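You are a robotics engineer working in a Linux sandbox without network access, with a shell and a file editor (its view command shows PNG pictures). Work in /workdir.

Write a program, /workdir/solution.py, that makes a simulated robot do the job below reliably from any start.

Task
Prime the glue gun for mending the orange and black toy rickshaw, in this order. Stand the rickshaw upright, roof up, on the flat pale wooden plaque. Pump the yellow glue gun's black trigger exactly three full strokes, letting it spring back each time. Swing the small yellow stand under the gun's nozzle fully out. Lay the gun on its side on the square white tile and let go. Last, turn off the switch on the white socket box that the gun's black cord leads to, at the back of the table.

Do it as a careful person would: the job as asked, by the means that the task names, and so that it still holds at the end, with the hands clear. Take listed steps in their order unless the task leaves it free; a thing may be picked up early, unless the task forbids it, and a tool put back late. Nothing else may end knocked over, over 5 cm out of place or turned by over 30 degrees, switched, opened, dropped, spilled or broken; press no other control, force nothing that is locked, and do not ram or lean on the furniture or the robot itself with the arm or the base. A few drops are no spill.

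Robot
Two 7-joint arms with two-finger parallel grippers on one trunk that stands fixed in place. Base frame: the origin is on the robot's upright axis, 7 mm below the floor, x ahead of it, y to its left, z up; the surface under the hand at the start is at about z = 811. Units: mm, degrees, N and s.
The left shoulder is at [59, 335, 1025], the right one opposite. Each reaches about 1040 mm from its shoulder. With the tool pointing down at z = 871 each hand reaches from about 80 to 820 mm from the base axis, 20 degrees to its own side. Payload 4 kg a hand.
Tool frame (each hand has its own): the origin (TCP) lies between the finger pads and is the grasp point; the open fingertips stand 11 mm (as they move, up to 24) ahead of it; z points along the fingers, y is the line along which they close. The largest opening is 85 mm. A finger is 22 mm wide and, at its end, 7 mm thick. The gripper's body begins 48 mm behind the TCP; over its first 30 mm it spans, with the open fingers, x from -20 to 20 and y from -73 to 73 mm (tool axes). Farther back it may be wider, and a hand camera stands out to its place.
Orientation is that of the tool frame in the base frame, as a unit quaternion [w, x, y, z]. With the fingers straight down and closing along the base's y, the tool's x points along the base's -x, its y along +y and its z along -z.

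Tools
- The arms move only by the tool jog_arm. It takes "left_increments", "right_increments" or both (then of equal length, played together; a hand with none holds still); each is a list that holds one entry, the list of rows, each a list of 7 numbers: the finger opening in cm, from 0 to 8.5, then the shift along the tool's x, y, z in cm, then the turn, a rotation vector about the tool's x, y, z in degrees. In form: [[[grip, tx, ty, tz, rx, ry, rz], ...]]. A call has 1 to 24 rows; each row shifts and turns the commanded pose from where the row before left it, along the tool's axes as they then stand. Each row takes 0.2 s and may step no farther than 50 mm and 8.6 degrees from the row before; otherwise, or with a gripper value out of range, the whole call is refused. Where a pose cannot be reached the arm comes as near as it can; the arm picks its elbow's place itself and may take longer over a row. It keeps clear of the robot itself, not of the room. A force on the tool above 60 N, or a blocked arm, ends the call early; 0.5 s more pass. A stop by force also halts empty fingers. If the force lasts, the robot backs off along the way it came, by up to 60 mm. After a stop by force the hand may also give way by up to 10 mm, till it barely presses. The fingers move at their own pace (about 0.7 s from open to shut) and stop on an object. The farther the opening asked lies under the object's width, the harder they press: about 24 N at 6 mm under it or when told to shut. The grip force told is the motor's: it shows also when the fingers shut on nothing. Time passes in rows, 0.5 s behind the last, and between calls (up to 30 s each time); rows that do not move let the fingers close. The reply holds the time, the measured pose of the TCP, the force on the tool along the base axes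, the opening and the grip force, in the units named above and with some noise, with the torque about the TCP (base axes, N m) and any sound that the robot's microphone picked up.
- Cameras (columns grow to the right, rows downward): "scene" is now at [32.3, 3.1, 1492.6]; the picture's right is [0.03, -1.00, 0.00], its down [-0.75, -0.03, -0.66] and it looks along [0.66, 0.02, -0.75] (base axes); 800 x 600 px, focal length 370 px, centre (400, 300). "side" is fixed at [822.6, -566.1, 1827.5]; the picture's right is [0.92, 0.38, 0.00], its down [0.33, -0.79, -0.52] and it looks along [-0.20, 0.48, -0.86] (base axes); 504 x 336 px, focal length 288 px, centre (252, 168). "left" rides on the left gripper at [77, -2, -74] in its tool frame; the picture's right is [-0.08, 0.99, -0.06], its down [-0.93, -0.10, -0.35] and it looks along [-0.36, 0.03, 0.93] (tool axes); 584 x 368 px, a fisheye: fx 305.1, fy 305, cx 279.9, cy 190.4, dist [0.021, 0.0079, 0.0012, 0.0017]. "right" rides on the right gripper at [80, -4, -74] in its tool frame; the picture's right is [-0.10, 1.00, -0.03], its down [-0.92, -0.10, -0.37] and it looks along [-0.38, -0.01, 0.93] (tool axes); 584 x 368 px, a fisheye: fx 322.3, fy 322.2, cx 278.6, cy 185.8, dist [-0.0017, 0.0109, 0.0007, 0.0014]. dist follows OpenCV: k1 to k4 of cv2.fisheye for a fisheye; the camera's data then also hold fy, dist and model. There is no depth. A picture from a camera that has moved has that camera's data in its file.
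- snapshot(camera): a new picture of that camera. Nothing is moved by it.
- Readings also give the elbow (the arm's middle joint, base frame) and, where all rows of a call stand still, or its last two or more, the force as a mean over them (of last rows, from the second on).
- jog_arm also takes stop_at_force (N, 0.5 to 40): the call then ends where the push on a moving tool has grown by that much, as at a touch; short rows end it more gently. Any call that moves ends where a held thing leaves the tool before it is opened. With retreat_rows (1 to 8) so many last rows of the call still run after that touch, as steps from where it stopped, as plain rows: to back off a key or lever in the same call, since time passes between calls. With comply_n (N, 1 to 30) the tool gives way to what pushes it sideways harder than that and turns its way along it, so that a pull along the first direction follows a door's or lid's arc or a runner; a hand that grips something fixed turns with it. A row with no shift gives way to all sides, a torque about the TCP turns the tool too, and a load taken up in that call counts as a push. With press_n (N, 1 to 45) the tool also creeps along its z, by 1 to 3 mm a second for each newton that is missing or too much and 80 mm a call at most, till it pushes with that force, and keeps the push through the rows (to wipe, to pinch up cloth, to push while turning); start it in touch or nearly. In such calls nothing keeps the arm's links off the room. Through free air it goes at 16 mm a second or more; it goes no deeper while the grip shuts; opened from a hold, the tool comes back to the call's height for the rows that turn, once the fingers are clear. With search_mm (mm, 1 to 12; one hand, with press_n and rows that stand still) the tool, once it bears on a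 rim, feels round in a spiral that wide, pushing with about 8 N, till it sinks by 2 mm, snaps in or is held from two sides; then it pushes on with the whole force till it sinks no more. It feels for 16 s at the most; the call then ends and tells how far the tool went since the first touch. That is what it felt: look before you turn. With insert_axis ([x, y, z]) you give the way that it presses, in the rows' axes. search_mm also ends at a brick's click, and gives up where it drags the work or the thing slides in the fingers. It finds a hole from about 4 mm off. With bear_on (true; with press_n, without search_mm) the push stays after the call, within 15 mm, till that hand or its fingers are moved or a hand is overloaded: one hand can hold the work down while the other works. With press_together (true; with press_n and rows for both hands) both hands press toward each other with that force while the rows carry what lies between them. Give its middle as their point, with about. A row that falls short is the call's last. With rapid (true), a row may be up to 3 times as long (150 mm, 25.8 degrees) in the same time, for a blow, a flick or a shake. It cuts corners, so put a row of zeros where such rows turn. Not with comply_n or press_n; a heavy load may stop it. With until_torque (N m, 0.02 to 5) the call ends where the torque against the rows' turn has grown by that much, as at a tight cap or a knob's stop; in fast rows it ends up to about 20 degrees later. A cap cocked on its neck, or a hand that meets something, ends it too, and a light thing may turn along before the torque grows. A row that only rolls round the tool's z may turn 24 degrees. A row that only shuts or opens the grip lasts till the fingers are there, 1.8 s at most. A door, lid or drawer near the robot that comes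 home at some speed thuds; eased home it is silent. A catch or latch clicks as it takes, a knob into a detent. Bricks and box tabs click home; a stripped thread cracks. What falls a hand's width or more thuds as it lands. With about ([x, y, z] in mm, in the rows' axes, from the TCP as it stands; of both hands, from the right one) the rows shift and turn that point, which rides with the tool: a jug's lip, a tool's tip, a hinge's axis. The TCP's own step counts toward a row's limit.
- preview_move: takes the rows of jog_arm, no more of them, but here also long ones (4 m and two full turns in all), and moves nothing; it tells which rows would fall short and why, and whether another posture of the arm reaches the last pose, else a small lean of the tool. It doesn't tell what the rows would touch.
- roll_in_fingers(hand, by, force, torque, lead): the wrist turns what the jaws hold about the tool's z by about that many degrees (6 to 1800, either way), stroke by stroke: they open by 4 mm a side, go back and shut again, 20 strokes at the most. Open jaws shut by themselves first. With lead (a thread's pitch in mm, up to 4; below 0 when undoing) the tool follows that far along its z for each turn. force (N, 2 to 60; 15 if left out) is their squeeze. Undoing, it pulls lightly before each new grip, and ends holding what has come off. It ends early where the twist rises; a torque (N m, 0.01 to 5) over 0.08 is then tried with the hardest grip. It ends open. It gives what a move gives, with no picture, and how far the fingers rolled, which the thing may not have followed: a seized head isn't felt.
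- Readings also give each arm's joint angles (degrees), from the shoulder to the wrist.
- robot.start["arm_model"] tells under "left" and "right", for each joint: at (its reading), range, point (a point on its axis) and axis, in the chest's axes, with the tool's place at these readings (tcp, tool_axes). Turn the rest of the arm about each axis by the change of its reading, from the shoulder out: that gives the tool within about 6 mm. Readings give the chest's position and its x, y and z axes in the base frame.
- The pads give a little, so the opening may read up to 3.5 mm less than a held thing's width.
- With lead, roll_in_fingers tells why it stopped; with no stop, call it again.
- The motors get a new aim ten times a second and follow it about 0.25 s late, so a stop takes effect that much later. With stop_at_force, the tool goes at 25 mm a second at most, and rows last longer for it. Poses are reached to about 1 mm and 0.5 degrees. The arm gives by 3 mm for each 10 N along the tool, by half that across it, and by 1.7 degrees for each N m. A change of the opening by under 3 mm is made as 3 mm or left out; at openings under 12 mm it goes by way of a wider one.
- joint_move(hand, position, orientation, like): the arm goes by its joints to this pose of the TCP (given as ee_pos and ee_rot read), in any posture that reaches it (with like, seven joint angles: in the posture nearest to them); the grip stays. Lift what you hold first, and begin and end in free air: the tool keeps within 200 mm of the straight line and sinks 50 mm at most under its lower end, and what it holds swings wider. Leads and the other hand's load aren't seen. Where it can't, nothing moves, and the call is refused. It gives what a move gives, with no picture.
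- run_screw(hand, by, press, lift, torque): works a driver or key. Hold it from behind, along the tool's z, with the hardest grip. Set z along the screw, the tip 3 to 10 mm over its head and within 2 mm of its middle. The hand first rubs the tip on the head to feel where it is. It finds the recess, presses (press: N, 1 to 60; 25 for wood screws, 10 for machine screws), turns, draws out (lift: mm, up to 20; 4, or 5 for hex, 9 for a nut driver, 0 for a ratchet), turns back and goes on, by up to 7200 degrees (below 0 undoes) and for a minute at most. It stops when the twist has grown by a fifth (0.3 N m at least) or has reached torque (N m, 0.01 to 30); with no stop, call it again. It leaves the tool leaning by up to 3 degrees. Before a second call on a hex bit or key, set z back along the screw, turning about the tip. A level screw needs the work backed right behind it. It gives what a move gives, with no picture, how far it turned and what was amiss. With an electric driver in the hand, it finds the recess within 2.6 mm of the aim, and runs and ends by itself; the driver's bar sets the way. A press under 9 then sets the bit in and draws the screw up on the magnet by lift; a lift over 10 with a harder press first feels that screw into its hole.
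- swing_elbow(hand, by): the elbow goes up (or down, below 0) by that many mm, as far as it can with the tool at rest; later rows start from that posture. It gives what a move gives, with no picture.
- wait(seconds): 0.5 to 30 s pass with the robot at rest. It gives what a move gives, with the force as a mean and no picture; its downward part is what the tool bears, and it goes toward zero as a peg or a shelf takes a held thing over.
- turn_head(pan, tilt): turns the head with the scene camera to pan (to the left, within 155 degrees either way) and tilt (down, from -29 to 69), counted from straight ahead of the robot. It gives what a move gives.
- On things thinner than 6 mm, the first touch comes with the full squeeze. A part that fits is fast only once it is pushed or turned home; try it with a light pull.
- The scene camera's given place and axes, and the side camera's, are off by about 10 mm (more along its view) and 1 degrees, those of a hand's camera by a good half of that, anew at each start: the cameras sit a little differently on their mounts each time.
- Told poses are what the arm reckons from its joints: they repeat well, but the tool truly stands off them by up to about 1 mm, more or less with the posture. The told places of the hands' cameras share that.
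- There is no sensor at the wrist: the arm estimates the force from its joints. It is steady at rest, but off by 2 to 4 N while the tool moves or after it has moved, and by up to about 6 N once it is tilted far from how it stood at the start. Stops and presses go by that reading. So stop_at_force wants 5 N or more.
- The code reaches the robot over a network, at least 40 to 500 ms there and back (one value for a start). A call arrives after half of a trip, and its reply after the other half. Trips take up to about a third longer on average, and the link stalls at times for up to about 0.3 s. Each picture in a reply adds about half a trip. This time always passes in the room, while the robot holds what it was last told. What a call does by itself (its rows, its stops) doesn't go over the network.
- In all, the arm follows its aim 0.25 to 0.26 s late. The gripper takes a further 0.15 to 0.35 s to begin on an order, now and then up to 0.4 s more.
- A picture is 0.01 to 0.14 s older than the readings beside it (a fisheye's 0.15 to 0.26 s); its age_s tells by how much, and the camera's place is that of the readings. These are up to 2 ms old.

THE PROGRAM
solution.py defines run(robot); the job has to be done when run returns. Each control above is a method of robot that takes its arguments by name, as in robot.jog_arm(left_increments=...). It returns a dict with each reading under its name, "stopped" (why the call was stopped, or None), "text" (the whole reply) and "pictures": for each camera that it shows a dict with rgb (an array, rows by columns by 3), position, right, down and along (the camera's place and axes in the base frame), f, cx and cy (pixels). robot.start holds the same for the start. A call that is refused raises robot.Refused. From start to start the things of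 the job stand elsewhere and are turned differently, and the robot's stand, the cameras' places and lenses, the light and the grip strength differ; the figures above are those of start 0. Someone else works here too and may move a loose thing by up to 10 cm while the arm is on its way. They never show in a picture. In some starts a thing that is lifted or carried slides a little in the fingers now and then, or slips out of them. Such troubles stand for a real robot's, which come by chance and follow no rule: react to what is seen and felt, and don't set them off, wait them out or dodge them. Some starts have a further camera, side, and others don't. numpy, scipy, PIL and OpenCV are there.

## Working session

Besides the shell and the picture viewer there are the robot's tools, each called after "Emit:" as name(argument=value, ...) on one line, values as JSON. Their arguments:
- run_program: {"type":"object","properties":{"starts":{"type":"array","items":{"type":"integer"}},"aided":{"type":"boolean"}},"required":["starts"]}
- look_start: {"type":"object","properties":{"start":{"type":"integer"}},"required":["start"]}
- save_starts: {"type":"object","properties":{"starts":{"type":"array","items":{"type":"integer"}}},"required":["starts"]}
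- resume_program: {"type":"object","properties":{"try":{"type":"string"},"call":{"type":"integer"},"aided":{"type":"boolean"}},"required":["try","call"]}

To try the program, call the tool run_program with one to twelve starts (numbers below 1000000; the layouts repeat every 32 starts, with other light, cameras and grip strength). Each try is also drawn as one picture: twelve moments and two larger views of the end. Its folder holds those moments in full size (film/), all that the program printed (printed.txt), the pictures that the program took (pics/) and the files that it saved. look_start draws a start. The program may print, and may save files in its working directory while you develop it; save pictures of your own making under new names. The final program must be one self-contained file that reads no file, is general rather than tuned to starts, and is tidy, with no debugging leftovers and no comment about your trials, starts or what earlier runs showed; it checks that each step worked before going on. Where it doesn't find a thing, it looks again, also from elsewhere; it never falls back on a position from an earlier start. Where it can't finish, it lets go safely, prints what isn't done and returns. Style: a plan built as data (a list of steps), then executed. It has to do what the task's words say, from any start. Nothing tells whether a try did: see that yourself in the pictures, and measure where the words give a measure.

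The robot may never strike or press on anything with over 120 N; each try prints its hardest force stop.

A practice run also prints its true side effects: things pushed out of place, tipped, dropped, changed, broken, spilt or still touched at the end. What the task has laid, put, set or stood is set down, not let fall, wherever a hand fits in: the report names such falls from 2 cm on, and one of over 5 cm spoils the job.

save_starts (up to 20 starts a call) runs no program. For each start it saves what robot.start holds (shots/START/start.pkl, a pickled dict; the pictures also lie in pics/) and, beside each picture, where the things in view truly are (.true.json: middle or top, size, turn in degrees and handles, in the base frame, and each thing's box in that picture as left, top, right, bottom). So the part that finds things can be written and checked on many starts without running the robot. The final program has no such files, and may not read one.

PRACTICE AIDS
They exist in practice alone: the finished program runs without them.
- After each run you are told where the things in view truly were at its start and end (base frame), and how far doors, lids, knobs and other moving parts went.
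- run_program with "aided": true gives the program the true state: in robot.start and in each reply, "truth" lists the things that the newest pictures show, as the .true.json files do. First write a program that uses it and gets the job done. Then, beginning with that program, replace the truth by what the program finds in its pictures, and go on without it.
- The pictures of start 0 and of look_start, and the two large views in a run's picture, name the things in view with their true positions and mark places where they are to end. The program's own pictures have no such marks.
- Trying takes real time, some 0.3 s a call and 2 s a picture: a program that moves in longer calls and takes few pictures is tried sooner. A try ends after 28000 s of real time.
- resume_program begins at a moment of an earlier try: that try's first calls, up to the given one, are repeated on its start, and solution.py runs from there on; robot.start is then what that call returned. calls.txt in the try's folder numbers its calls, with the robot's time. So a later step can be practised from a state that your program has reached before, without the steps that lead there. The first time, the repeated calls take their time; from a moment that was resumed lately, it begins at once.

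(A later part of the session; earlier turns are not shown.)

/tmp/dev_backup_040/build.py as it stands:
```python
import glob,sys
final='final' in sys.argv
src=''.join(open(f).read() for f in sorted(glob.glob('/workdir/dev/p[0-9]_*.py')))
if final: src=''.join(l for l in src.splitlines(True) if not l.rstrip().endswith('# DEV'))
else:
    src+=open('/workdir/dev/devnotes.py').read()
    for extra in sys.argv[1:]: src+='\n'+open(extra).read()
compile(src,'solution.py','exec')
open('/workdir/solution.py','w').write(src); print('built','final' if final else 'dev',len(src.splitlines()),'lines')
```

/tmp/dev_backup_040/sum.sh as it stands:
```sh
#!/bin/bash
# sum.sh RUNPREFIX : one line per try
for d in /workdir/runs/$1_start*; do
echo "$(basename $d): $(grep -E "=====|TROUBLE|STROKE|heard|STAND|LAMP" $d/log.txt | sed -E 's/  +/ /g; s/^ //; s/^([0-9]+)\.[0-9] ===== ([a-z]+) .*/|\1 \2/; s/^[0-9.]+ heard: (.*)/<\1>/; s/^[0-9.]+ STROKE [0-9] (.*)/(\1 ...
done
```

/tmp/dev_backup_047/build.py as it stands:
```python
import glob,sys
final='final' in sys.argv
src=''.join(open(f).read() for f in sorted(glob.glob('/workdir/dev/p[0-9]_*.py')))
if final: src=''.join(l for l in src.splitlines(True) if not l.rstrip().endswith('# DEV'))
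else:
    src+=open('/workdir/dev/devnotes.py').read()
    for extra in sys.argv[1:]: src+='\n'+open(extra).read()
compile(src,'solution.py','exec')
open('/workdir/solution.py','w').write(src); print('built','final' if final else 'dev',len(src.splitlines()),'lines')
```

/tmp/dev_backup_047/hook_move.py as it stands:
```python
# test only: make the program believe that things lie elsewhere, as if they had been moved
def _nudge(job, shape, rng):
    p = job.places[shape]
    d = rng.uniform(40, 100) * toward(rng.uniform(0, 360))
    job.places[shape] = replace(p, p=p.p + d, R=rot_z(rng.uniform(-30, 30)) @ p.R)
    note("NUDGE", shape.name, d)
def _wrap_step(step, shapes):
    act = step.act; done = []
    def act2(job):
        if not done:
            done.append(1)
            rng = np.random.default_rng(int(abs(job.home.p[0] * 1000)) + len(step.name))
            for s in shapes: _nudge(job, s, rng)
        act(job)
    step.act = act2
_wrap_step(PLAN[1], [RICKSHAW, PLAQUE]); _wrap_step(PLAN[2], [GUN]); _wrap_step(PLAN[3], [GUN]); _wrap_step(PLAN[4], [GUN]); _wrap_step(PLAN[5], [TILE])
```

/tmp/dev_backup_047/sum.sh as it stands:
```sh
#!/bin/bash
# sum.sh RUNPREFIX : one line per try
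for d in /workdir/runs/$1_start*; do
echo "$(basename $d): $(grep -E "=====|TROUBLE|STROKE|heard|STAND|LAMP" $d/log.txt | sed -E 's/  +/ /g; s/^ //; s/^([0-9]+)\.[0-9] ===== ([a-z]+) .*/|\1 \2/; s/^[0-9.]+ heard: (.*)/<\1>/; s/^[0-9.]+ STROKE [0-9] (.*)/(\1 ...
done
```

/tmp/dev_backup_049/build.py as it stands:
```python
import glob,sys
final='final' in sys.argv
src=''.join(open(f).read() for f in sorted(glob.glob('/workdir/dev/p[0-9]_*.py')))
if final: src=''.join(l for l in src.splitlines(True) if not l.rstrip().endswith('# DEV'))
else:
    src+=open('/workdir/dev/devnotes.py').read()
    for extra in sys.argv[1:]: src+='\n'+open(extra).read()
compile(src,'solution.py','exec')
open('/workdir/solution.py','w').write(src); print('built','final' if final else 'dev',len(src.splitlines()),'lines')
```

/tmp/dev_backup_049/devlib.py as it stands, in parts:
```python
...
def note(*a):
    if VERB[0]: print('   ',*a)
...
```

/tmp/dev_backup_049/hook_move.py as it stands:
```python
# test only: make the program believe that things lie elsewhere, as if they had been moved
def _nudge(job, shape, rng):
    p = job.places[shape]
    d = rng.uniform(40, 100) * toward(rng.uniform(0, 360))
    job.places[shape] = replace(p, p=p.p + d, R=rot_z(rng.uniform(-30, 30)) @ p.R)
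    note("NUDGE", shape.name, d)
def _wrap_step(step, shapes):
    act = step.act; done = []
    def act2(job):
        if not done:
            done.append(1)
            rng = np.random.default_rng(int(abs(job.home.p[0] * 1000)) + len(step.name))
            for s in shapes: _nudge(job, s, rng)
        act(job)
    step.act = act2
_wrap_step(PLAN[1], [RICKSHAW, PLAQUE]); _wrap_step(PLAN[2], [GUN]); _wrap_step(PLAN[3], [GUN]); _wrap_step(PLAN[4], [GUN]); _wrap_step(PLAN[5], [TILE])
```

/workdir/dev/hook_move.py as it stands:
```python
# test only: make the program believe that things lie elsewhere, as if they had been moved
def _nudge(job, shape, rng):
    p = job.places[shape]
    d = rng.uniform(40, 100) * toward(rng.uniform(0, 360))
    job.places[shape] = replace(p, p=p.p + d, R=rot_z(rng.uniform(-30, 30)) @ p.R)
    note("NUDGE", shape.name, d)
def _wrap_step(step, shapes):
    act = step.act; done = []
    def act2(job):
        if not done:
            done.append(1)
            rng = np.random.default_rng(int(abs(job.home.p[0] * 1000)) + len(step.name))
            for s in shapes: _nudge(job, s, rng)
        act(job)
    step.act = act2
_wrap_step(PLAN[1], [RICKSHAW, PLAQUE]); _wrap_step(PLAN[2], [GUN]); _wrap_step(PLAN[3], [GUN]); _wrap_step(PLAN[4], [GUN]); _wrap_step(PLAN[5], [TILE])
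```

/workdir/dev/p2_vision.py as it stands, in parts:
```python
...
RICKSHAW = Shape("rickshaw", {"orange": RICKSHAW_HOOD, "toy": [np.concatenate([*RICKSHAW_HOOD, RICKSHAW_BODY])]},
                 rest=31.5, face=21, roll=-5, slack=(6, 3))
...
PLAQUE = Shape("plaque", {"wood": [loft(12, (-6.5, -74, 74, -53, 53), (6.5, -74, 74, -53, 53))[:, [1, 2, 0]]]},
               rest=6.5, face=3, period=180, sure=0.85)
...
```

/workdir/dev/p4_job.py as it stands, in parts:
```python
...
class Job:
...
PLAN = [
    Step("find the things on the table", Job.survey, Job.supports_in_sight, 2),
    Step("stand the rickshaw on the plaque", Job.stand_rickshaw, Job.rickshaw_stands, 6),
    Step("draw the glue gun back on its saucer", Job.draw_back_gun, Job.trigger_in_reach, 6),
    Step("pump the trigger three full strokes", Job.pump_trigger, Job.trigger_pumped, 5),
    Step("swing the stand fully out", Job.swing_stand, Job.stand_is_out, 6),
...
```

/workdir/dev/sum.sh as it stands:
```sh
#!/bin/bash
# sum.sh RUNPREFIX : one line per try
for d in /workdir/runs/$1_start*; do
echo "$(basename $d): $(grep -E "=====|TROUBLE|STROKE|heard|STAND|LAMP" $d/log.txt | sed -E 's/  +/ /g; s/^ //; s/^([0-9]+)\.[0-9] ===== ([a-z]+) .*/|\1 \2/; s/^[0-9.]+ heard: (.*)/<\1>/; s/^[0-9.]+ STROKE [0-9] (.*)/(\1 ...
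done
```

Emit:
run_program(starts=[2090,2101,2113], aided=true)

```text
start 2090: the program crashed; ended at 74 s after 30 calls; force stops 0; side effects: none; picture: runs/052_start2090/film.png
truly, at the start (base frame, mm): toy rickshaw middle [959.0, 329.0, 838.0], turned -81.0 degrees; wooden plaque middle [829.0, 427.0, 813.0], turned 5.0 degrees; glue gun trigger middle [859.0, 10.0, 828.0], slid to -0.0 (shut 0.0, open 15.0); glue gun stand middle [922.0, -43.0, 838.0], turned to 0.0 degrees (shut 0.0, open 80.0); glue gun middle [882.0, 14.0, 829.0], turned -31.0 degrees; ceramic tile middle [551.0, 159.0, 810.0], turned 109.0 degrees; socket switch middle [817.0, -551.0, 859.0], turned to 10.0 degrees (shut -10.0, open 10.0); clay pot middle [611.0, -285.0, 842.0], turned -128.0 degrees; front axle middle [666.0, -186.0, 819.0], turned to 0.0 degrees (shut 0.0, open 360.0); toy truck middle [681.0, -155.0, 832.0], turned -116.0 degrees; glue gun cord middle [661.0, -190.0, 813.0]; rear axle middle [697.0, -122.0, 819.0], turned to 0.0 degrees (shut 0.0, open 360.0)
truly, at the end (base frame, mm): toy rickshaw middle [959.0, 329.0, 838.0], turned -81.0 degrees; wooden plaque middle [829.0, 427.0, 813.0], turned 5.0 degrees; glue gun trigger middle [859.0, 10.0, 828.0], slid to -0.0 (shut 0.0, open 15.0); glue gun stand middle [922.0, -43.0, 838.0], turned to 0.0 degrees (shut 0.0, open 80.0); glue gun middle [882.0, 14.0, 829.0], turned -31.0 degrees; ceramic tile middle [551.0, 159.0, 810.0], turned 109.0 degrees; socket switch middle [817.0, -551.0, 859.0], turned to 10.0 degrees (shut -10.0, open 10.0); gift card middle [491.0, -658.0, 871.0], its own corners [[496.0, -581.0, 869.0], [421.0, -691.0, 869.0], [487.0, -736.0, 869.0], [561.0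, -626.0, 869.0]], 100% lying open
truly, parts that move: glue gun trigger slides from 0 (shut) to 15 (open) mm: -0 at the start, -0 to -0 on the way, -0 at the end; glue gun stand turns from 0 (shut) to 80 (open) degrees: 0 at the start, 0 to 0 on the way, 0 at the end; socket switch turns from -10 (shut) to 10 (open) degrees: 10 at the start, 10 to 10 on the way, 10 at the end; front axle turns from 0 (shut) to 360 (open) degrees: 0 at the start, 0 to 0 on the way, 0 at the end; rear axle turns from 0 (shut) to 360 (open) degrees: 0 at the start, 0 to 0 on the way, 0 at the end
 ,  23.7,   5.1],
       [ 47.5,  20. ,   3.8],
       [ 47.5,  19.7,   6.5],
       [ 47.5,  18.9,   6.8],
       [ 47.5,  17. ,   7. ],
       [ 47.5,   0. ,   7. ],
       [ 47.5, -17. ,   7. ],
       [ 47.5, -18.9,   6.8],
       [ 47.5, -19.7,   6.5],
       [ 47.5, -20. ,   3.8],
       [ 47.5, -19.7,   1. ],
       [ 47.5, -18.9,   0.7],
       [ 47.5, -17. ,   0.5],
       [ 47.5,   0. ,   0.5],
       [ 47.5,  17. ,   0.5],
       [ 47.5,  18.9,   0.7],
       [ 47.5,  19.7,   1. ],
       [-48.5,  25. , -14.8],
       [-48.5,  24.5,  -3.9],
       [-48.5,  22.9,  -2.1],
       [-48.5,  19.7,  -1.3],
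       [-48.5,   0. ,  -1. ],
       [-48.5, -19.7,  -1.3],
       [-48.5, -22.9,  -2.1],
       [-48.5, -24.5,  -3.9],
       [-48.5, -25. , -14.8],
       [-48.5, -24.5, -25.6],
       [-48.5, -22.9, -27.4],
       [-48.5, -19.7, -28.2],
       [-48.5,   0. , -28.5],
       [-48.5,  19.7, -28.2],
       [-48.5,  22.9, -27.4],
       [-48.5,  24.5, -25.6],
       [-10. ,  26. , -15.2],
       [-10. ,  25.5,  -3.3],
       [-10. ,  23.8,  -1.3],
       [-10. ,  20.4,  -0.3],
       [-10. ,   0. ,   0. ],
       [-10. , -20.4,  -0.3],
       [-10. , -23.8,  -1.3],
       [-10. , -25.5,  -3.3],
       [-10. , -26. , -15.2],
       [-10. , -25.5, -27.2],
       [-10. , -23.8, -29.2],
       [-10. , -20.4, -30.2],
       [-10. ,   0. , -30.5],
       [-10. ,  20.4, -30.2],
       [-10. ,  23.8, -29.2],
       [-10. ,  25.5, -27.2],
       [ 30.5,  24.5, -14.8],
       [ 30.5,  24. ,  -3.1],
       [ 30.5,  22.5,  -1.2],
       [ 30.5,  19.3,  -0.3],
       [ 30.5,   0. ,   0. ],
       [ 30.5, -19.3,  -0.3],
       [ 30.5, -22.5,  -1.2],
       [ 30.5, -24. ,  -3.1],
       [ 30.5, -24.5, -14.8],
       [ 30.5, -24. , -26.4],
       [ 30.5, -22.5, -28.3],
       [ 30.5, -19.3, -29.2],
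       [ 30.5,   0. , -29.5],
       [ 30.5,  19.3, -29.2],
       [ 30.5,  22.5, -28.3],
       [ 30.5,  24. , -26.4],
       [ 45.5,  16. ,  -7.8],
       [ 45.5,  15.7,   2.3],
       [ 45.5,  14.7,   3.9],
       [ 45.5,  12.6,   4.8],
       [ 45.5,   0. ,   5. ],
       [ 45.5, -12.6,   4.8],
       [ 45.5, -14.7,   3.9],
       [ 45.5, -15.7,   2.3],
       [ 45.5, -16. ,  -7.8],
       [ 45.5, -15.7, -17.8],
       [ 45.5, -14.7, -19.4],
       [ 45.5, -12.6, -20.3],
       [ 45.5,   0. , -20.5],
       [ 45.5,  12.6, -20.3],
       [ 45.5,  14.7, -19.4],
       [ 45.5,  15.7, -17.8]])]}, rest=31.5, face=21, period=360, roll=-5, slack=(6, 3), sure=0.72, merit=0.42)

start 2101: the program crashed; ended at 78 s after 31 calls; force stops 0; side effects: none; picture: runs/052_start2101/film.png
truly, at the start (base frame, mm): toy rickshaw middle [453.0, 453.0, 834.0], turned 78.0 degrees; wooden plaque middle [346.0, 594.0, 808.0], turned -155.0 degrees; glue gun trigger middle [573.0, 168.0, 824.0], slid to -0.0 (shut 0.0, open 15.0); glue gun stand middle [655.0, 174.0, 833.0], turned to 0.0 degrees (shut 0.0, open 80.0); glue gun middle [587.0, 187.0, 825.0], turned 13.0 degrees; ceramic tile middle [258.0, -48.0, 806.0], turned 148.0 degrees; socket switch middle [934.0, -263.0, 855.0], turned to 10.0 degrees (shut -10.0, open 10.0); toy truck middle [561.0, -75.0, 828.0], turned -72.0 degrees; rear axle middle [550.0, -39.0, 815.0], turned to 0.0 degrees (shut 0.0, open 360.0); front axle middle [572.0, -107.0, 815.0], turned to 0.0 degrees (shut 0.0, open 360.0); glue gun cord middle [587.0, -116.0, 809.0]; clay pot middle [602.0, -216.0, 838.0], turned -84.0 degrees; yellow paint jar middle [646.0, 235.0, 822.0], turned -144.0 degrees; red paint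 jar middle [651.0, 268.0, 822.0], turned -112.0 degrees; toy wheel middle [638.0, 379.0, 805.0], turned -84.0 degrees; blue paint jar middle [679.0, 244.0, 822.0], turned -154.0 degrees
truly, at the end (base frame, mm): toy rickshaw middle [453.0, 453.0, 834.0], turned 78.0 degrees; wooden plaque middle [346.0, 594.0, 808.0], turned -155.0 degrees; glue gun trigger middle [573.0, 168.0, 824.0], slid to -0.0 (shut 0.0, open 15.0); glue gun stand middle [655.0, 174.0, 833.0], turned to 0.0 degrees (shut 0.0, open 80.0); glue gun middle [587.0, 187.0, 825.0], turned 13.0 degrees; ceramic tile middle [258.0, -48.0, 806.0], turned 148.0 degrees; socket switch middle [934.0, -263.0, 855.0], turned to 10.0 degrees (shut -10.0, open 10.0)
truly, parts that move: glue gun trigger slides from 0 (shut) to 15 (open) mm: -0 at the start, -0 to -0 on the way, -0 at the end; glue gun stand turns from 0 (shut) to 80 (open) degrees: 0 at the start, 0 to 0 on the way, 0 at the end; socket switch turns from -10 (shut) to 10 (open) degrees: 10 at the start, 10 to 10 on the way, 10 at the end; rear axle turns from 0 (shut) to 360 (open) degrees: 0 at the start, 0 to 0 on the way, 0 at the end; front axle turns from 0 (shut) to 360 (open) degrees: 0 at the start, 0 to 0 on the way, 0 at the end
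 ,  23.7,   5.1],
       [ 47.5,  20. ,   3.8],
       [ 47.5,  19.7,   6.5],
       [ 47.5,  18.9,   6.8],
       [ 47.5,  17. ,   7. ],
       [ 47.5,   0. ,   7. ],
       [ 47.5, -17. ,   7. ],
       [ 47.5, -18.9,   6.8],
       [ 47.5, -19.7,   6.5],
       [ 47.5, -20. ,   3.8],
       [ 47.5, -19.7,   1. ],
       [ 47.5, -18.9,   0.7],
       [ 47.5, -17. ,   0.5],
       [ 47.5,   0. ,   0.5],
       [ 47.5,  17. ,   0.5],
       [ 47.5,  18.9,   0.7],
       [ 47.5,  19.7,   1. ],
       [-48.5,  25. , -14.8],
       [-48.5,  24.5,  -3.9],
       [-48.5,  22.9,  -2.1],
       [-48.5,  19.7,  -1.3],
       [-48.5,   0. ,  -1. ],
       [-48.5, -19.7,  -1.3],
       [-48.5, -22.9,  -2.1],
       [-48.5, -24.5,  -3.9],
       [-48.5, -25. , -14.8],
       [-48.5, -24.5, -25.6],
       [-48.5, -22.9, -27.4],
       [-48.5, -19.7, -28.2],
       [-48.5,   0. , -28.5],
       [-48.5,  19.7, -28.2],
       [-48.5,  22.9, -27.4],
       [-48.5,  24.5, -25.6],
       [-10. ,  26. , -15.2],
       [-10. ,  25.5,  -3.3],
       [-10. ,  23.8,  -1.3],
       [-10. ,  20.4,  -0.3],
       [-10. ,   0. ,   0. ],
       [-10. , -20.4,  -0.3],
       [-10. , -23.8,  -1.3],
       [-10. , -25.5,  -3.3],
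       [-10. , -26. , -15.2],
       [-10. , -25.5, -27.2],
       [-10. , -23.8, -29.2],
       [-10. , -20.4, -30.2],
       [-10. ,   0. , -30.5],
       [-10. ,  20.4, -30.2],
       [-10. ,  23.8, -29.2],
       [-10. ,  25.5, -27.2],
       [ 30.5,  24.5, -14.8],
       [ 30.5,  24. ,  -3.1],
       [ 30.5,  22.5,  -1.2],
       [ 30.5,  19.3,  -0.3],
       [ 30.5,   0. ,   0. ],
       [ 30.5, -19.3,  -0.3],
       [ 30.5, -22.5,  -1.2],
       [ 30.5, -24. ,  -3.1],
       [ 30.5, -24.5, -14.8],
       [ 30.5, -24. , -26.4],
       [ 30.5, -22.5, -28.3],
       [ 30.5, -19.3, -29.2],
       [ 30.5,   0. , -29.5],
       [ 30.5,  19.3, -29.2],
       [ 30.5,  22.5, -28.3],
       [ 30.5,  24. , -26.4],
       [ 45.5,  16. ,  -7.8],
       [ 45.5,  15.7,   2.3],
       [ 45.5,  14.7,   3.9],
       [ 45.5,  12.6,   4.8],
       [ 45.5,   0. ,   5. ],
       [ 45.5, -12.6,   4.8],
       [ 45.5, -14.7,   3.9],
       [ 45.5, -15.7,   2.3],
       [ 45.5, -16. ,  -7.8],
       [ 45.5, -15.7, -17.8],
       [ 45.5, -14.7, -19.4],
       [ 45.5, -12.6, -20.3],
       [ 45.5,   0. , -20.5],
       [ 45.5,  12.6, -20.3],
       [ 45.5,  14.7, -19.4],
       [ 45.5,  15.7, -17.8]])]}, rest=31.5, face=21, period=360, roll=-5, slack=(6, 3), sure=0.72, merit=0.42)

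start 2113: the program crashed; ended at 76 s after 29 calls; force stops 0; side effects: none; picture: runs/052_start2113/film.png
truly, at the start (base frame, mm): toy rickshaw middle [497.0, 202.0, 822.0], turned -17.0 degrees; wooden plaque middle [254.0, 268.0, 797.0], turned -2.0 degrees; glue gun trigger middle [592.0, -7.0, 812.0], slid to -0.0 (shut 0.0, open 15.0); glue gun stand middle [674.0, -15.0, 822.0], turned to 0.0 degrees (shut 0.0, open 80.0); glue gun middle [609.0, 9.0, 814.0], turned 4.0 degrees; ceramic tile middle [274.0, 74.0, 794.0], turned 96.0 degrees; socket switch middle [874.0, -495.0, 844.0], turned to 10.0 degrees (shut -10.0, open 10.0); toy truck middle [538.0, -245.0, 817.0], turned -82.0 degrees; rear axle middle [533.0, -208.0, 803.0], turned to 0.0 degrees (shut 0.0, open 360.0); front axle middle [543.0, -278.0, 803.0], turned to 0.0 degrees (shut 0.0, open 360.0); glue gun cord middle [550.0, -285.0, 797.0]; toy wheel middle [456.0, 188.0, 800.0], turned -26.0 degrees; clay pot middle [555.0, -391.0, 827.0], turned -94.0 degrees; toy wheel middle [692.0, 190.0, 794.0], turned -94.0 degrees; toy wheel middle [706.0, 206.0, 794.0], turned -69.0 degrees; toy wheel middle [716.0, 188.0, 794.0], turned -45.0 degrees
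truly, at the end (base frame, mm): toy rickshaw middle [497.0, 202.0, 822.0], turned -17.0 degrees; wooden plaque middle [254.0, 268.0, 797.0], turned -2.0 degrees; glue gun trigger middle [592.0, -7.0, 812.0], slid to -0.0 (shut 0.0, open 15.0); glue gun stand middle [674.0, -15.0, 822.0], turned to 0.0 degrees (shut 0.0, open 80.0); glue gun middle [609.0, 9.0, 814.0], turned 4.0 degrees; ceramic tile middle [274.0, 74.0, 794.0], turned 96.0 degrees; socket switch middle [874.0, -495.0, 844.0], turned to 10.0 degrees (shut -10.0, open 10.0); clay pot middle [555.0, -391.0, 827.0], turned -94.0 degrees; front axle middle [543.0, -278.0, 803.0], turned to 0.0 degrees (shut 0.0, open 360.0)
truly, parts that move: glue gun trigger slides from 0 (shut) to 15 (open) mm: -0 at the start, -0 to -0 on the way, -0 at the end; glue gun stand turns from 0 (shut) to 80 (open) degrees: 0 at the start, 0 to 0 on the way, 0 at the end; socket switch turns from -10 (shut) to 10 (open) degrees: 10 at the start, 10 to 10 on the way, 10 at the end; rear axle turns from 0 (shut) to 360 (open) degrees: 0 at the start, 0 to 0 on the way, 0 at the end; front axle turns from 0 (shut) to 360 (open) degrees: 0 at the start, 0 to 0 on the way, 0 at the end
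 ,  23.7,   5.1],
       [ 47.5,  20. ,   3.8],
       [ 47.5,  19.7,   6.5],
       [ 47.5,  18.9,   6.8],
       [ 47.5,  17. ,   7. ],
       [ 47.5,   0. ,   7. ],
       [ 47.5, -17. ,   7. ],
       [ 47.5, -18.9,   6.8],
       [ 47.5, -19.7,   6.5],
       [ 47.5, -20. ,   3.8],
       [ 47.5, -19.7,   1. ],
       [ 47.5, -18.9,   0.7],
       [ 47.5, -17. ,   0.5],
       [ 47.5,   0. ,   0.5],
       [ 47.5,  17. ,   0.5],
       [ 47.5,  18.9,   0.7],
       [ 47.5,  19.7,   1. ],
       [-48.5,  25. , -14.8],
       [-48.5,  24.5,  -3.9],
       [-48.5,  22.9,  -2.1],
       [-48.5,  19.7,  -1.3],
       [-48.5,   0. ,  -1. ],
       [-48.5, -19.7,  -1.3],
       [-48.5, -22.9,  -2.1],
       [-48.5, -24.5,  -3.9],
       [-48.5, -25. , -14.8],
       [-48.5, -24.5, -25.6],
       [-48.5, -22.9, -27.4],
       [-48.5, -19.7, -28.2],
       [-48.5,   0. , -28.5],
       [-48.5,  19.7, -28.2],
       [-48.5,  22.9, -27.4],
       [-48.5,  24.5, -25.6],
       [-10. ,  26. , -15.2],
       [-10. ,  25.5,  -3.3],
       [-10. ,  23.8,  -1.3],
       [-10. ,  20.4,  -0.3],
       [-10. ,   0. ,   0. ],
       [-10. , -20.4,  -0.3],
       [-10. , -23.8,  -1.3],
       [-10. , -25.5,  -3.3],
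       [-10. , -26. , -15.2],
       [-10. , -25.5, -27.2],
       [-10. , -23.8, -29.2],
       [-10. , -20.4, -30.2],
       [-10. ,   0. , -30.5],
       [-10. ,  20.4, -30.2],
       [-10. ,  23.8, -29.2],
       [-10. ,  25.5, -27.2],
       [ 30.5,  24.5, -14.8],
       [ 30.5,  24. ,  -3.1],
       [ 30.5,  22.5,  -1.2],
       [ 30.5,  19.3,  -0.3],
       [ 30.5,   0. ,   0. ],
       [ 30.5, -19.3,  -0.3],
       [ 30.5, -22.5,  -1.2],
       [ 30.5, -24. ,  -3.1],
       [ 30.5, -24.5, -14.8],
       [ 30.5, -24. , -26.4],
       [ 30.5, -22.5, -28.3],
       [ 30.5, -19.3, -29.2],
       [ 30.5,   0. , -29.5],
       [ 30.5,  19.3, -29.2],
       [ 30.5,  22.5, -28.3],
       [ 30.5,  24. , -26.4],
       [ 45.5,  16. ,  -7.8],
       [ 45.5,  15.7,   2.3],
       [ 45.5,  14.7,   3.9],
       [ 45.5,  12.6,   4.8],
       [ 45.5,   0. ,   5. ],
       [ 45.5, -12.6,   4.8],
       [ 45.5, -14.7,   3.9],
       [ 45.5, -15.7,   2.3],
       [ 45.5, -16. ,  -7.8],
       [ 45.5, -15.7, -17.8],
       [ 45.5, -14.7, -19.4],
       [ 45.5, -12.6, -20.3],
       [ 45.5,   0. , -20.5],
       [ 45.5,  12.6, -20.3],
       [ 45.5,  14.7, -19.4],
       [ 45.5,  15.7, -17.8]])]}, rest=31.5, face=21, period=360, roll=-5, slack=(6, 3), sure=0.72, merit=0.42)
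```

```bash
cd /workdir; bash dev/sum.sh 052; grep -E "NUDGE|  ->" runs/052_*/log.txt | cut -c14-130; cat > dev/hook_cover.py <<'E'
# test only: the support is never confirmed in the usual views
_follow = Job.follow
def _blind(self, shape, views, under=None):
    if under and len(views) > 1:
        note("BLIND", shape.name)
        return None
    return _follow(self, shape, views, under)
Job.follow = _blind
E
python3 dev/build.py dev/hook_cover.py
```

```text
052_start2090: |0 find |70 stand 
052_start2101: |0 find |73 stand 
052_start2113: |0 find |73 stand 
built dev 1569 lines
```

```bash
cd /workdir; grep -vE "^\s+\[" runs/052_start2101/printed.txt | cut -c1-140 | head -24
```

```text
Not done: stand the rickshaw on the plaque; draw the glue gun back on its saucer; pump the trigger three full strokes; swing the stand fully
Traceback (most recent call last):
  File "solution.py", line 1513, in run
    while remaining and carry_out(job, remaining[0]):
                        ~~~~~~~~~^^^^^^^^^^^^^^^^^^^
  File "solution.py", line 1498, in carry_out
    step.act(job)
    ~~~~~~~~^^^^^
  File "solution.py", line 1574, in act2
    for s in shapes: _nudge(job, s, rng)
                     ~~~~~~^^^^^^^^^^^^^
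  File "solution.py", line 1564, in _nudge
    p = job.places[shape]
        ~~~~~~~~~~^^^^^^^
KeyError: Shape(name='rickshaw', layers={'orange': [array([[-44.5,  24.5,  22.2],
```

```bash
cd /workdir; python3 - <<'E'
s=open('dev/hook_move.py').read()
s=s.replace("_wrap_step(PLAN[1], [RICKSHAW, PLAQUE])","_wrap_step(PLAN[1], [PLAQUE])").replace("rng.uniform(40, 100)","rng.uniform(20, 70)")
s+='''
_find = Job.find_rickshaw; _once = []
def _find2(self):
    shape = _find(self)
    if not _once:
        _once.append(1); _nudge(self, shape, np.random.default_rng(int(abs(self.home.p[1] * 1000))))
    return shape
Job.find_rickshaw = _find2
'''
open('dev/hook_move.py','w').write(s)
E
python3 dev/build.py dev/hook_move.py
```

```text
built dev 1585 lines
```

Emit:
run_program(starts=[2090,2101,2113], aided=true)

```text
start 2090: the program ran to its end; ended at 407 s after 225 calls; force stops 0; side effects: none; picture: runs/053_start2090/film.png
truly, at the start (base frame, mm): toy rickshaw middle [959.0, 329.0, 838.0], turned -81.0 degrees; wooden plaque middle [829.0, 427.0, 813.0], turned 5.0 degrees; glue gun trigger middle [859.0, 10.0, 828.0], slid to -0.0 (shut 0.0, open 15.0); glue gun stand middle [922.0, -43.0, 838.0], turned to 0.0 degrees (shut 0.0, open 80.0); glue gun middle [882.0, 14.0, 829.0], turned -31.0 degrees; ceramic tile middle [551.0, 159.0, 810.0], turned 109.0 degrees; socket switch middle [817.0, -551.0, 859.0], turned to 10.0 degrees (shut -10.0, open 10.0); clay pot middle [611.0, -285.0, 842.0], turned -128.0 degrees; front axle middle [666.0, -186.0, 819.0], turned to 0.0 degrees (shut 0.0, open 360.0); toy truck middle [681.0, -155.0, 832.0], turned -116.0 degrees; glue gun cord middle [661.0, -190.0, 813.0]; rear axle middle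 [697.0, -122.0, 819.0], turned to 0.0 degrees (shut 0.0, open 360.0)
truly, at the end (base frame, mm): toy rickshaw middle [834.0, 428.0, 850.0], turned 2.0 degrees; wooden plaque middle [829.0, 427.0, 813.0], turned 5.0 degrees; glue gun trigger middle [560.0, 162.0, 828.0], slid to -0.0 (shut 0.0, open 15.0); glue gun stand middle [492.0, 143.0, 828.0], turned to 80.0 degrees (shut 0.0, open 80.0); glue gun middle [551.0, 140.0, 827.0], turned -150.0 degrees; ceramic tile middle [553.0, 162.0, 810.0], turned 109.0 degrees; socket switch middle [816.0, -551.0, 859.0], turned to -10.0 degrees (shut -10.0, open 10.0); gift card middle [491.0, -658.0, 871.0], its own corners [[496.0, -581.0, 869.0], [421.0, -691.0, 869.0], [487.0, -736.0, 869.0], [561.0, -626.0, 869.0]], 100% lying open
truly, parts that move: glue gun trigger slides from 0 (shut) to 15 (open) mm: -0 at the start, -0 to 14.7 on the way, -0 at the end; glue gun stand turns from 0 (shut) to 80 (open) degrees: 0 at the start, 0 to 80 on the way, 80 at the end; socket switch turns from -10 (shut) to 10 (open) degrees: 10 at the start, -10 to 10 on the way, -10 at the end; front axle turns from 0 (shut) to 360 (open) degrees: 0 at the start, 0 to 0 on the way, 0 at the end; rear axle turns from 0 (shut) to 360 (open) degrees: 0 at the start, 0 to 0 on the way, 0 at the end; spray bottle trigger turns from 0 (shut) to 20 (open) degrees: -0 at the start, -0 to -0 on the way, -0 at the end
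stand the rickshaw on the plaque: the rickshaw is no longer where it was
All steps done.

start 2101: the program ran to its end; ended at 341 s after 186 calls; force stops 0; side effects: gun trigger was not taken as far as it goes; picture: runs/053_start2101/film.png
truly, at the start (base frame, mm): toy rickshaw middle [453.0, 453.0, 834.0], turned 78.0 degrees; wooden plaque middle [346.0, 594.0, 808.0], turned -155.0 degrees; glue gun trigger middle [573.0, 168.0, 824.0], slid to -0.0 (shut 0.0, open 15.0); glue gun stand middle [655.0, 174.0, 833.0], turned to 0.0 degrees (shut 0.0, open 80.0); glue gun middle [587.0, 187.0, 825.0], turned 13.0 degrees; ceramic tile middle [258.0, -48.0, 806.0], turned 148.0 degrees; socket switch middle [934.0, -263.0, 855.0], turned to 10.0 degrees (shut -10.0, open 10.0); toy truck middle [561.0, -75.0, 828.0], turned -72.0 degrees; rear axle middle [550.0, -39.0, 815.0], turned to 0.0 degrees (shut 0.0, open 360.0); front axle middle [572.0, -107.0, 815.0], turned to 0.0 degrees (shut 0.0, open 360.0); glue gun cord middle [587.0, -116.0, 809.0]; clay pot middle [602.0, -216.0, 838.0], turned -84.0 degrees; yellow paint jar middle [646.0, 235.0, 822.0], turned -144.0 degrees; red paint jar middle [651.0, 268.0, 822.0], turned -112.0 degrees; toy wheel middle [638.0, 379.0, 805.0], turned -84.0 degrees; blue paint jar middle [679.0, 244.0, 822.0], turned -154.0 degrees
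truly, at the end (base frame, mm): toy rickshaw middle [345.0, 593.0, 846.0], turned 23.0 degrees; wooden plaque middle [346.0, 594.0, 808.0], turned -155.0 degrees; glue gun trigger middle [267.0, -33.0, 823.0], slid to -0.0 (shut 0.0, open 15.0); glue gun stand middle [240.0, -98.0, 823.0], turned to 80.0 degrees (shut 0.0, open 80.0); glue gun middle [279.0, -53.0, 821.0], turned -98.0 degrees; ceramic tile middle [257.0, -47.0, 806.0], turned 147.0 degrees; socket switch middle [933.0, -263.0, 855.0], turned to -10.0 degrees (shut -10.0, open 10.0); toy wheel middle [323.0, 556.0, 824.0], turned -3.0 degrees
truly, parts that move: glue gun trigger slides from 0 (shut) to 15 (open) mm: -0 at the start, -0 to 14.7 on the way, -0 at the end; glue gun stand turns from 0 (shut) to 80 (open) degrees: 0 at the start, 0 to 80 on the way, 80 at the end; socket switch turns from -10 (shut) to 10 (open) degrees: 10 at the start, -10 to 10 on the way, -10 at the end; rear axle turns from 0 (shut) to 360 (open) degrees: 0 at the start, 0 to 0 on the way, 0 at the end; front axle turns from 0 (shut) to 360 (open) degrees: 0 at the start, 0 to 0 on the way, 0 at the end; spray bottle trigger turns from 0 (shut) to 20 (open) degrees: -0 at the start, -0 to -0 on the way, -0 at the end
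stand the rickshaw on the plaque: the plaque was not seen within the hand's reach
All steps done.

start 2113: the program ran to its end; ended at 324 s after 172 calls; force stops 0; side effects: none; picture: runs/053_start2113/film.png
truly, at the start (base frame, mm): toy rickshaw middle [497.0, 202.0, 822.0], turned -17.0 degrees; wooden plaque middle [254.0, 268.0, 797.0], turned -2.0 degrees; glue gun trigger middle [592.0, -7.0, 812.0], slid to -0.0 (shut 0.0, open 15.0); glue gun stand middle [674.0, -15.0, 822.0], turned to 0.0 degrees (shut 0.0, open 80.0); glue gun middle [609.0, 9.0, 814.0], turned 4.0 degrees; ceramic tile middle [274.0, 74.0, 794.0], turned 96.0 degrees; socket switch middle [874.0, -495.0, 844.0], turned to 10.0 degrees (shut -10.0, open 10.0); toy truck middle [538.0, -245.0, 817.0], turned -82.0 degrees; rear axle middle [533.0, -208.0, 803.0], turned to 0.0 degrees (shut 0.0, open 360.0); front axle middle [543.0, -278.0, 803.0], turned to 0.0 degrees (shut 0.0, open 360.0); glue gun cord middle [550.0, -285.0, 797.0]; toy wheel middle [456.0, 188.0, 800.0], turned -26.0 degrees; clay pot middle [555.0, -391.0, 827.0], turned -94.0 degrees; toy wheel middle [692.0, 190.0, 794.0], turned -94.0 degrees; toy wheel middle [706.0, 206.0, 794.0], turned -69.0 degrees; toy wheel middle [716.0, 188.0, 794.0], turned -45.0 degrees
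truly, at the end (base frame, mm): toy rickshaw middle [257.0, 268.0, 835.0], turned -137.0 degrees; wooden plaque middle [254.0, 268.0, 797.0], turned -2.0 degrees; glue gun trigger middle [279.0, 82.0, 812.0], slid to -0.0 (shut 0.0, open 15.0); glue gun stand middle [239.0, 23.0, 812.0], turned to 80.0 degrees (shut 0.0, open 80.0); glue gun middle [287.0, 59.0, 811.0], turned -110.0 degrees; ceramic tile middle [274.0, 75.0, 794.0], turned 96.0 degrees; socket switch middle [873.0, -495.0, 844.0], turned to -10.0 degrees (shut -10.0, open 10.0); clay pot middle [555.0, -391.0, 827.0], turned -94.0 degrees; front axle middle [543.0, -278.0, 803.0], turned to 0.0 degrees (shut 0.0, open 360.0)
truly, parts that move: glue gun trigger slides from 0 (shut) to 15 (open) mm: -0 at the start, -0 to 14.7 on the way, -0 at the end; glue gun stand turns from 0 (shut) to 80 (open) degrees: 0 at the start, 0 to 80 on the way, 80 at the end; socket switch turns from -10 (shut) to 10 (open) degrees: 10 at the start, -10 to 10 on the way, -10 at the end; rear axle turns from 0 (shut) to 360 (open) degrees: 0 at the start, 0 to 0 on the way, 0 at the end; front axle turns from 0 (shut) to 360 (open) degrees: 0 at the start, 0 to 0 on the way, 0 at the end; spray bottle trigger turns from 0 (shut) to 20 (open) degrees: -0 at the start, -0 to -0 on the way, -0 at the end
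All steps done.
```

```bash
cd /workdir; bash dev/sum.sh 053; grep -E "NUDGE (plaque|tile|rick)|FOLLOW (plaque|tile)|  ->" runs/053_*/log.txt | cut -c14-135
```

```text
053_start2090: |0 find |71 stand 93.2 TROUBLE the rickshaw is no longer where it was |93 stand |178 draw |212 pump <click> (0.17 83.9) <click> (0.47 83.6) <click> (0.17 84.7) |256 swing 59.0 <click> 139.0 |292 lay |374 turn <click> L 0.59 0.8 
053_start2101: |0 find |74 stand 119.2 TROUBLE the plaque was not seen within the hand's reach |119 stand |151 draw |182 pump <click, click> (0.14 52.8) <click> (0.64 59.8) |219 swing 56.0 <click> 132.0 |258 lay |307 turn <click> L 0.62 0.81 
053_start2113: |0 find |68 stand |105 draw |141 pump <click> (0.99 78.6) <click> (0.39 77.2) <click> (0.39 77.7) |186 swing 58.0 <click> 134.0 |225 lay |284 turn <click> L 0.63 0.81 
t2090/log.txt:  71.8 NUDGE plaque [-8.6 50.8  0. ]
t2090/log.txt:  88.3 NUDGE rickshaw [-16.3  45.9   0. ]
t2090/log.txt:  93.2   -> 0.07 [960.5 329.9 841.1] yaw -77.8 tilt 6.3 ERR [1.5 0.9 3.1] 3.2
t2090/log.txt: 166.2 FOLLOW plaque 0.3 [827.4 444.  812.1] yaw -14.5 tilt 0.0 ERR [-1.6 17.  -0.9] -19.5
t2090/log.txt: 166.2   -> 0.06 [829.5 426.6 812. ] yaw 5.7 tilt 0.1 ERR [ 0.5 -0.4 -1. ] 0.7
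t2090/log.txt: 170.0 FOLLOW plaque 0.95 [831.3 430.2 812.2] yaw 3.2 tilt 0.1 ERR [ 2.3  3.2 -0.8] -1.8
t2090/log.txt: 178.3 FOLLOW plaque 0.99 [831.7 428.4 812.2] yaw 5.6 tilt 0.1 ERR [ 2.7  1.4 -0.8] 0.6
t2090/log.txt: 292.9 NUDGE tile [-28.6 -24.3   0. ]
t2090/log.txt: 333.7 FOLLOW tile 0.6 [526.5 150.6 808. ] yaw 20.6 tilt 0.0 ERR [-24.5  -8.4  -2. ] 1.6
t2090/log.txt: 333.7   -> 0.47 [550.7 159.6 808.4] yaw 20.1 tilt 0.0 ERR [-0.3  0.6 -1.6] 1.1
t2090/log.txt: 350.6 FOLLOW tile 0.99 [551.1 158.6 808.4] yaw 19.7 tilt 0.0 ERR [ 0.1 -0.4 -1.6] 0.7
t2090/log.txt: 374.4 FOLLOW tile 1.0 [552.4 162.5 808.5] yaw 19.8 tilt 0.0 ERR [-0.6  0.5 -1.5] 0.8
t2101/log.txt:  74.0 NUDGE plaque [-12.3 -41.    0. ]
t2101/log.txt:  81.6 NUDGE rickshaw [-34.2 -18.4   0. ]
t2101/log.txt:  98.8 FOLLOW plaque 0.16 [347.5 569.  808.7] yaw 40.8 tilt 0.0 ERR [  1.5 -25.    0.7] 15.8
t2101/log.txt:  98.8   -> 0.15 None
t2101/log.txt: 142.6 FOLLOW plaque 0.99 [346.2 593.6 808.7] yaw 25.1 tilt 0.0 ERR [ 0.2 -0.4  0.7] 0.1
t2101/log.txt: 151.2 FOLLOW plaque 1.0 [345.8 594.4 808.7] yaw 24.8 tilt 0.1 ERR [-0.2  0.4  0.7] -0.2
t2101/log.txt: 162.2   -> 0.03 [586.2 186.6 824.6] yaw 13.5 tilt 5.7 ERR [-0.8 -0.4 -0.4] 0.5 1.4 k 0.994
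t2101/log.txt: 188.1   -> 0.08 [536.2 173.1 817. ] yaw 13.1 tilt 3.3 ERR [0.2 0.1 0. ] 0.1 2.1 k 0.994
t2101/log.txt: 221.2   -> 0.0 [534.3 178.1 815.9] yaw 12.0 tilt 3.4 ERR [ 0.3  0.1 -0.1] 0.0 2.1 k 0.994
t2101/log.txt: 258.8 NUDGE tile [23.1 28.3  0. ]
t2101/log.txt: 271.3 FOLLOW tile 0.44 [275.7 -14.5 805.1] yaw 66.7 tilt 0.0 ERR [17.7 33.5 -0.9] 8.7
t2101/log.txt: 271.3   -> 0.29 [257.8 -47.8 805.3] yaw 57.6 tilt 0.0 ERR [-0.2  0.2 -0.7] -0.4
t2101/log.txt: 284.4 FOLLOW tile 1.0 [258.2 -47.8 805.2] yaw 57.5 tilt 0.1 ERR [ 0.2  0.2 -0.8] -0.5
t2101/log.txt: 307.9 FOLLOW tile 1.0 [257.6 -46.8 805.1] yaw 57.6 tilt 0.1 ERR [ 0.6  0.2 -0.9] 0.6
t2113/log.txt:  68.1 NUDGE plaque [-26.8  54.5   0. ]
t2113/log.txt:  74.4 NUDGE rickshaw [-11.6 -55.    0. ]
t2113/log.txt:  77.0   -> 0.04 [497.3 200.4 824.2] yaw -17.0 tilt 3.1 ERR [ 0.3 -1.6  2.2] -0.0
t2113/log.txt:  95.7 FOLLOW plaque 0.26 [253.2 308.4 797.5] yaw 2.4 tilt 0.0 ERR [-0.8 40.4  0.5] 4.4
t2113/log.txt:  95.7   -> 0.06 [253.6 268.2 797.8] yaw -2.4 tilt 0.0 ERR [-0.4  0.2  0.8] -0.4
t2113/log.txt:  98.3 FOLLOW plaque 0.99 [253.7 268.2 797.4] yaw -2.2 tilt 0.1 ERR [-0.3  0.2  0.4] -0.2
t2113/log.txt: 105.4 FOLLOW plaque 0.89 [253.9 267.9 797.5] yaw -2.2 tilt 0.1 ERR [-0.1 -0.1  0.5] -0.2
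t2113/log.txt: 121.6   -> 0.07 [608.4   7.1 814.9] yaw 3.1 tilt 6.9 ERR [-0.6 -1.9  0.9] -0.9 0.2 k 0.996
t2113/log.txt: 146.3   -> 0.17 [554.5   3.8 807.6] yaw 3.8 tilt 1.4 ERR [-0.5 -1.2  0.6] -0.2 0.8 k 0.996
t2113/log.txt: 188.2   -> 0.03 [557.6   8.8 806.2] yaw 1.4 tilt 2.1 ERR [-0.4 -1.2  1.2] -0.6 0.5 k 0.996
t2113/log.txt: 225.9 NUDGE tile [-37.4   6.1   0. ]
t2113/log.txt: 247.6 FOLLOW tile 0.45 [241.6  73.8 795.3] yaw -9.6 tilt 0.0 ERR [-32.4  -0.2   1.3] -15.6
t2113/log.txt: 247.6   -> 0.46 [274.4  75.5 792.7] yaw 5.5 tilt 0.0 ERR [ 0.4  1.5 -1.3] -0.5
t2113/log.txt: 262.0 FOLLOW tile 0.97 [274.6  74.6 793. ] yaw 6.3 tilt 0.0 ERR [ 0.6  0.6 -1. ] 0.3
t2113/log.txt: 284.3 FOLLOW tile 1.0 [274.4  75.  793.4] yaw 6.2 tilt 0.0 ERR [ 0.4  0.  -0.6] 0.2
```

```bash
cd /workdir; grep -vE "  view" runs/053_start2101/log.txt | sed -n '/===== pump/,/===== swing/p' | sed -E 's/ q \[[^]]*\]//' | cut -c1-150; echo; grep -l "click, click" runs/*/log.txt; grep -h "heard" runs/*/log.txt | sed -E 's/^ *[0-9.]+ +//' | sort | uniq -c
```

```text
 182.5 ===== pump the trigger three full strokes
 182.5 NUDGE glue gun [-9.7 33.2  0. ]
 188.1   mv l [485. 206. 956.] h -106 l 1 err 1.0 0.3 F [ 0.9  0.4 -0.2] w 84.5 0.2 
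 188.1 FOLLOW glue gun 0.24 [511.8 186.8 813.9] yaw -9.5 tilt 22.7 ERR [-24.2  13.8  -3.1] -22.5 21.6 k 0.994
 188.1 locate glue gun left [0.65, 0.05, 0.04, 0.07, 0.02, 0.02]
 188.1   -> 0.08 [536.2 173.1 817. ] yaw 13.1 tilt 3.3 ERR [0.2 0.1 0. ] 0.1 2.1 k 0.994
 191.2   mv l [504. 158. 956.] h -77 l 3 err 0.4 0.4 F [ 0.1  0.1 -0.4] w 84.5 0.0 
 191.2 FOLLOW glue gun 0.95 [536.1 173.4 816.6] yaw 13.3 tilt 2.9 ERR [ 0.1  0.4 -0.4] 0.3 2.1 k 0.994
 193.4   mv l [503. 154. 876.] h -77 l 3 err 0.5 0.5 F [1.  0.8 0.3] w 84.5 0.1 
 193.4 FOLLOW glue gun 0.95 [534.9 173.6 817.8] yaw 13.0 tilt 0.4 ERR [-1.1  0.6  0.8] 0.0 1.7 k 0.994
 196.9   mv l [502. 152. 827.] h -77 l 3 err 0.7 0.2 F [ 0.6 -0.5 -1.2] w 84.5 0.0 
 198.0   mv l [500. 151. 825.] h -77 l 1 err 0.3 0.5 F [ 1.   0.4 -1.3] w 84.5 0.2 
 200.2       TRUE glue gun trigger 14.7
 200.2       TRUE glue gun [544.0, 175.0, 816.0] 11.0 2
 200.2       heard: click, click
 200.2   mv l [500. 152. 826.] h -77 l 0 err 0.5 0.4 F [-0.5  1.  -0.2] w 60.7 53.4 
 204.1       TRUE glue gun [537.0, 173.0, 819.0] 11.0 2
 204.1   mv l [494. 150. 828.] h -77 l 0 err 1.1 0.3 F [-0.1  0.4 -3.3] w 60.7 52.8 
 204.1 STROKE 0 0.14 52.8
 205.6       TRUE glue gun trigger -0.0
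 205.6       TRUE glue gun [535.0, 176.0, 816.0] 13.0 2
 205.6   mv l [500. 151. 830.] h -77 l 1 err 0.6 0.5 F [ 0.   0.4 -1.4] w 84.5 0.0 
 207.3 FOLLOW glue gun 0.97 [534.7 176.4 813.3] yaw 12.8 tilt 5.7 ERR [-0.3  0.4 -2.7] -0.2 3.4 k 0.994
 208.6   mv l [500. 156. 823.] h -77 l 6 err 0.4 0.5 F [ 0.3  1.1 -0.6] w 84.5 0.0 
 210.5       TRUE glue gun trigger 13.0
 210.5       TRUE glue gun [543.0, 177.0, 816.0] 11.0 2
 210.5       heard: click
 210.5   mv l [500. 156. 824.] h -77 l 5 err 0.9 0.4 F [-0.6  1.1  3.6] w 62.9 53.6 
 214.4       TRUE glue gun trigger 14.7
 214.4       TRUE glue gun [537.0, 175.0, 818.0] 10.0 2
 214.4   mv l [494. 154. 826.] h -77 l 6 err 1.3 0.2 F [ 1.6 -0.3 -2.8] w 61.2 59.8 
 214.4 STROKE 2 0.64 59.8
 216.0       TRUE glue gun trigger -0.0
 216.0       TRUE glue gun [534.0, 178.0, 816.0] 12.0 2
 216.0   mv l [500. 156. 828.] h -77 l 6 err 1.1 0.2 F [ 0.3 -0.3 -0.8] w 84.7 0.2 
 217.6 FOLLOW glue gun 0.97 [534.  178.1 812.3] yaw 12.1 tilt 7.1 ERR [-0.   0.1 -3.7] 0.1 4.8 k 0.994
 219.9   mv l [499. 168. 957.] h -77 l 6 err 1.2 0.0 F [0.4 1.2 0. ] w 84.7 0.0 
 219.9 ===== swing the stand fully out

runs/013_start5/log.txt
runs/053_start2101/log.txt
      1 a 130 err [ 0. -0.  0.] t 48.3 w 0.0 53.7 F [-0.1, 0.9, 0.1] trig -0.0 stand 80.0 gun [497.0, -38.0, 831.0] -86.0 1 ['heard: click']
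      1 a 130 err [-0. -0.  0.] t 49.7 w 0.0 19.2 F [0.0, 0.3, 0.1] trig -0.0 stand 80.0 gun [520.0, -11.0, 853.0] -76.0 1 ['heard: click']
      1 a 130 err [-1.  0. -0.] t 48.7 w 0.0 62.1 F [2.1, -0.3, 0.6] trig -0.0 stand 80.0 gun [500.0, -36.0, 763.0] -86.0 0 ['heard: click']
    447 heard: click
      2 heard: click, click
      1 sw 15 -10.0 [-5.8  0.3 -6.2] t 84.8 w 0.0 61.6 F [-1.6, -1.2, 3.9] trig -0.0 stand 80.0 gun [344.0, -24.0, 747.0] -86.0 1 ['heard: click', 'stopped in row 10 (right hand): the arm was blocked (hand on something outside); the commanded pose is now the measured one']
      1 sw 15 -10.0 [-6.3  0.4 -6.7] t 82.0 w 0.0 53.5 F [-0.1, 0.7, 2.5] trig -0.0 stand 80.0 gun [313.0, 57.0, 812.0] -86.0 3 ['heard: click', 'stopped in row 10 (right hand): the arm was blocked (hand on something outside); the commanded pose is now the measured one']
      1 sw 9 -10.0 [-4.8  0.3 -4.7] t 81.4 w 0.0 19.4 F [2.7, 2.7, 11.7] trig -0.0 stand 80.0 gun [357.0, -145.0, 830.0] -75.0 5 ['heard: click']
```

```bash
cd /workdir; for n in $(seq -w 025 051); do bash dev/sum.sh $n 2>/dev/null; done | grep pump | sed -E 's/^([0-9]+)_start([0-9]+):.*draw \|[0-9]+ pump/\1\/\2/; s/\|[0-9]+ swing.*//' | grep -vE "^[0-9/]+ (<click> \([-0-9. ]+\) ){3}$" | cut -c1-220 | head -50
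```

```text
027/12 <click> (62.26 50.3 [ 0. -1.1 4.8]) <click> (62.26 42.3 [1.3 0.1 5. ]) <click> (62.26 49.5 [ 0.3 -1.5 4.5]) 
027/13 <click> (67.82 22.0 [-1.8 -1.3 -0.8]) <click> (68.12 21.5 [-0.9 0.7 -2.2]) (69.31 20.6 [-1.9 0.3 0.1]) <click> <click> (67.82 22.5 [-0.3 -0.1 -0.8]) 
027/14 <click> (67.4 22.8 [-1.3 -1.1 -3.3]) <click> (66.15 25.1 [-1.1 -0.2 -1.6]) <click> (66.15 24.9 [ 0.1 0. -2.4]) 
027/8 <click> (62.53 41.8 [ 1.7 -1. -3.7]) <click> (62.09 38.7 [ 2.2 0.1 -3.9]) <click> (62.96 35.4 [ 0.3 -0.5 -3.4]) 
029/10 <click> (1.0 35.1) <click> (2.4 35.5) 238.9 TROUBLE the right hand fell short |247 pump <click> (1.7 34.3) 
029/20 (4.18 27.1) (4.18 28.0) (3.28 28.5) 
039/47 (7.06 17.9) <click> (7.06 17.8) <click> (6.66 17.5) <click> 
039/52 (0.43 56.9) (-0.17 53.0) (0.43 55.2) 
040/25 (0.14 63.0) (0.44 61.7) (0.44 61.5) 
041/28 (-0.16 68.8) (-0.16 69.3) (-0.16 69.0) 
```

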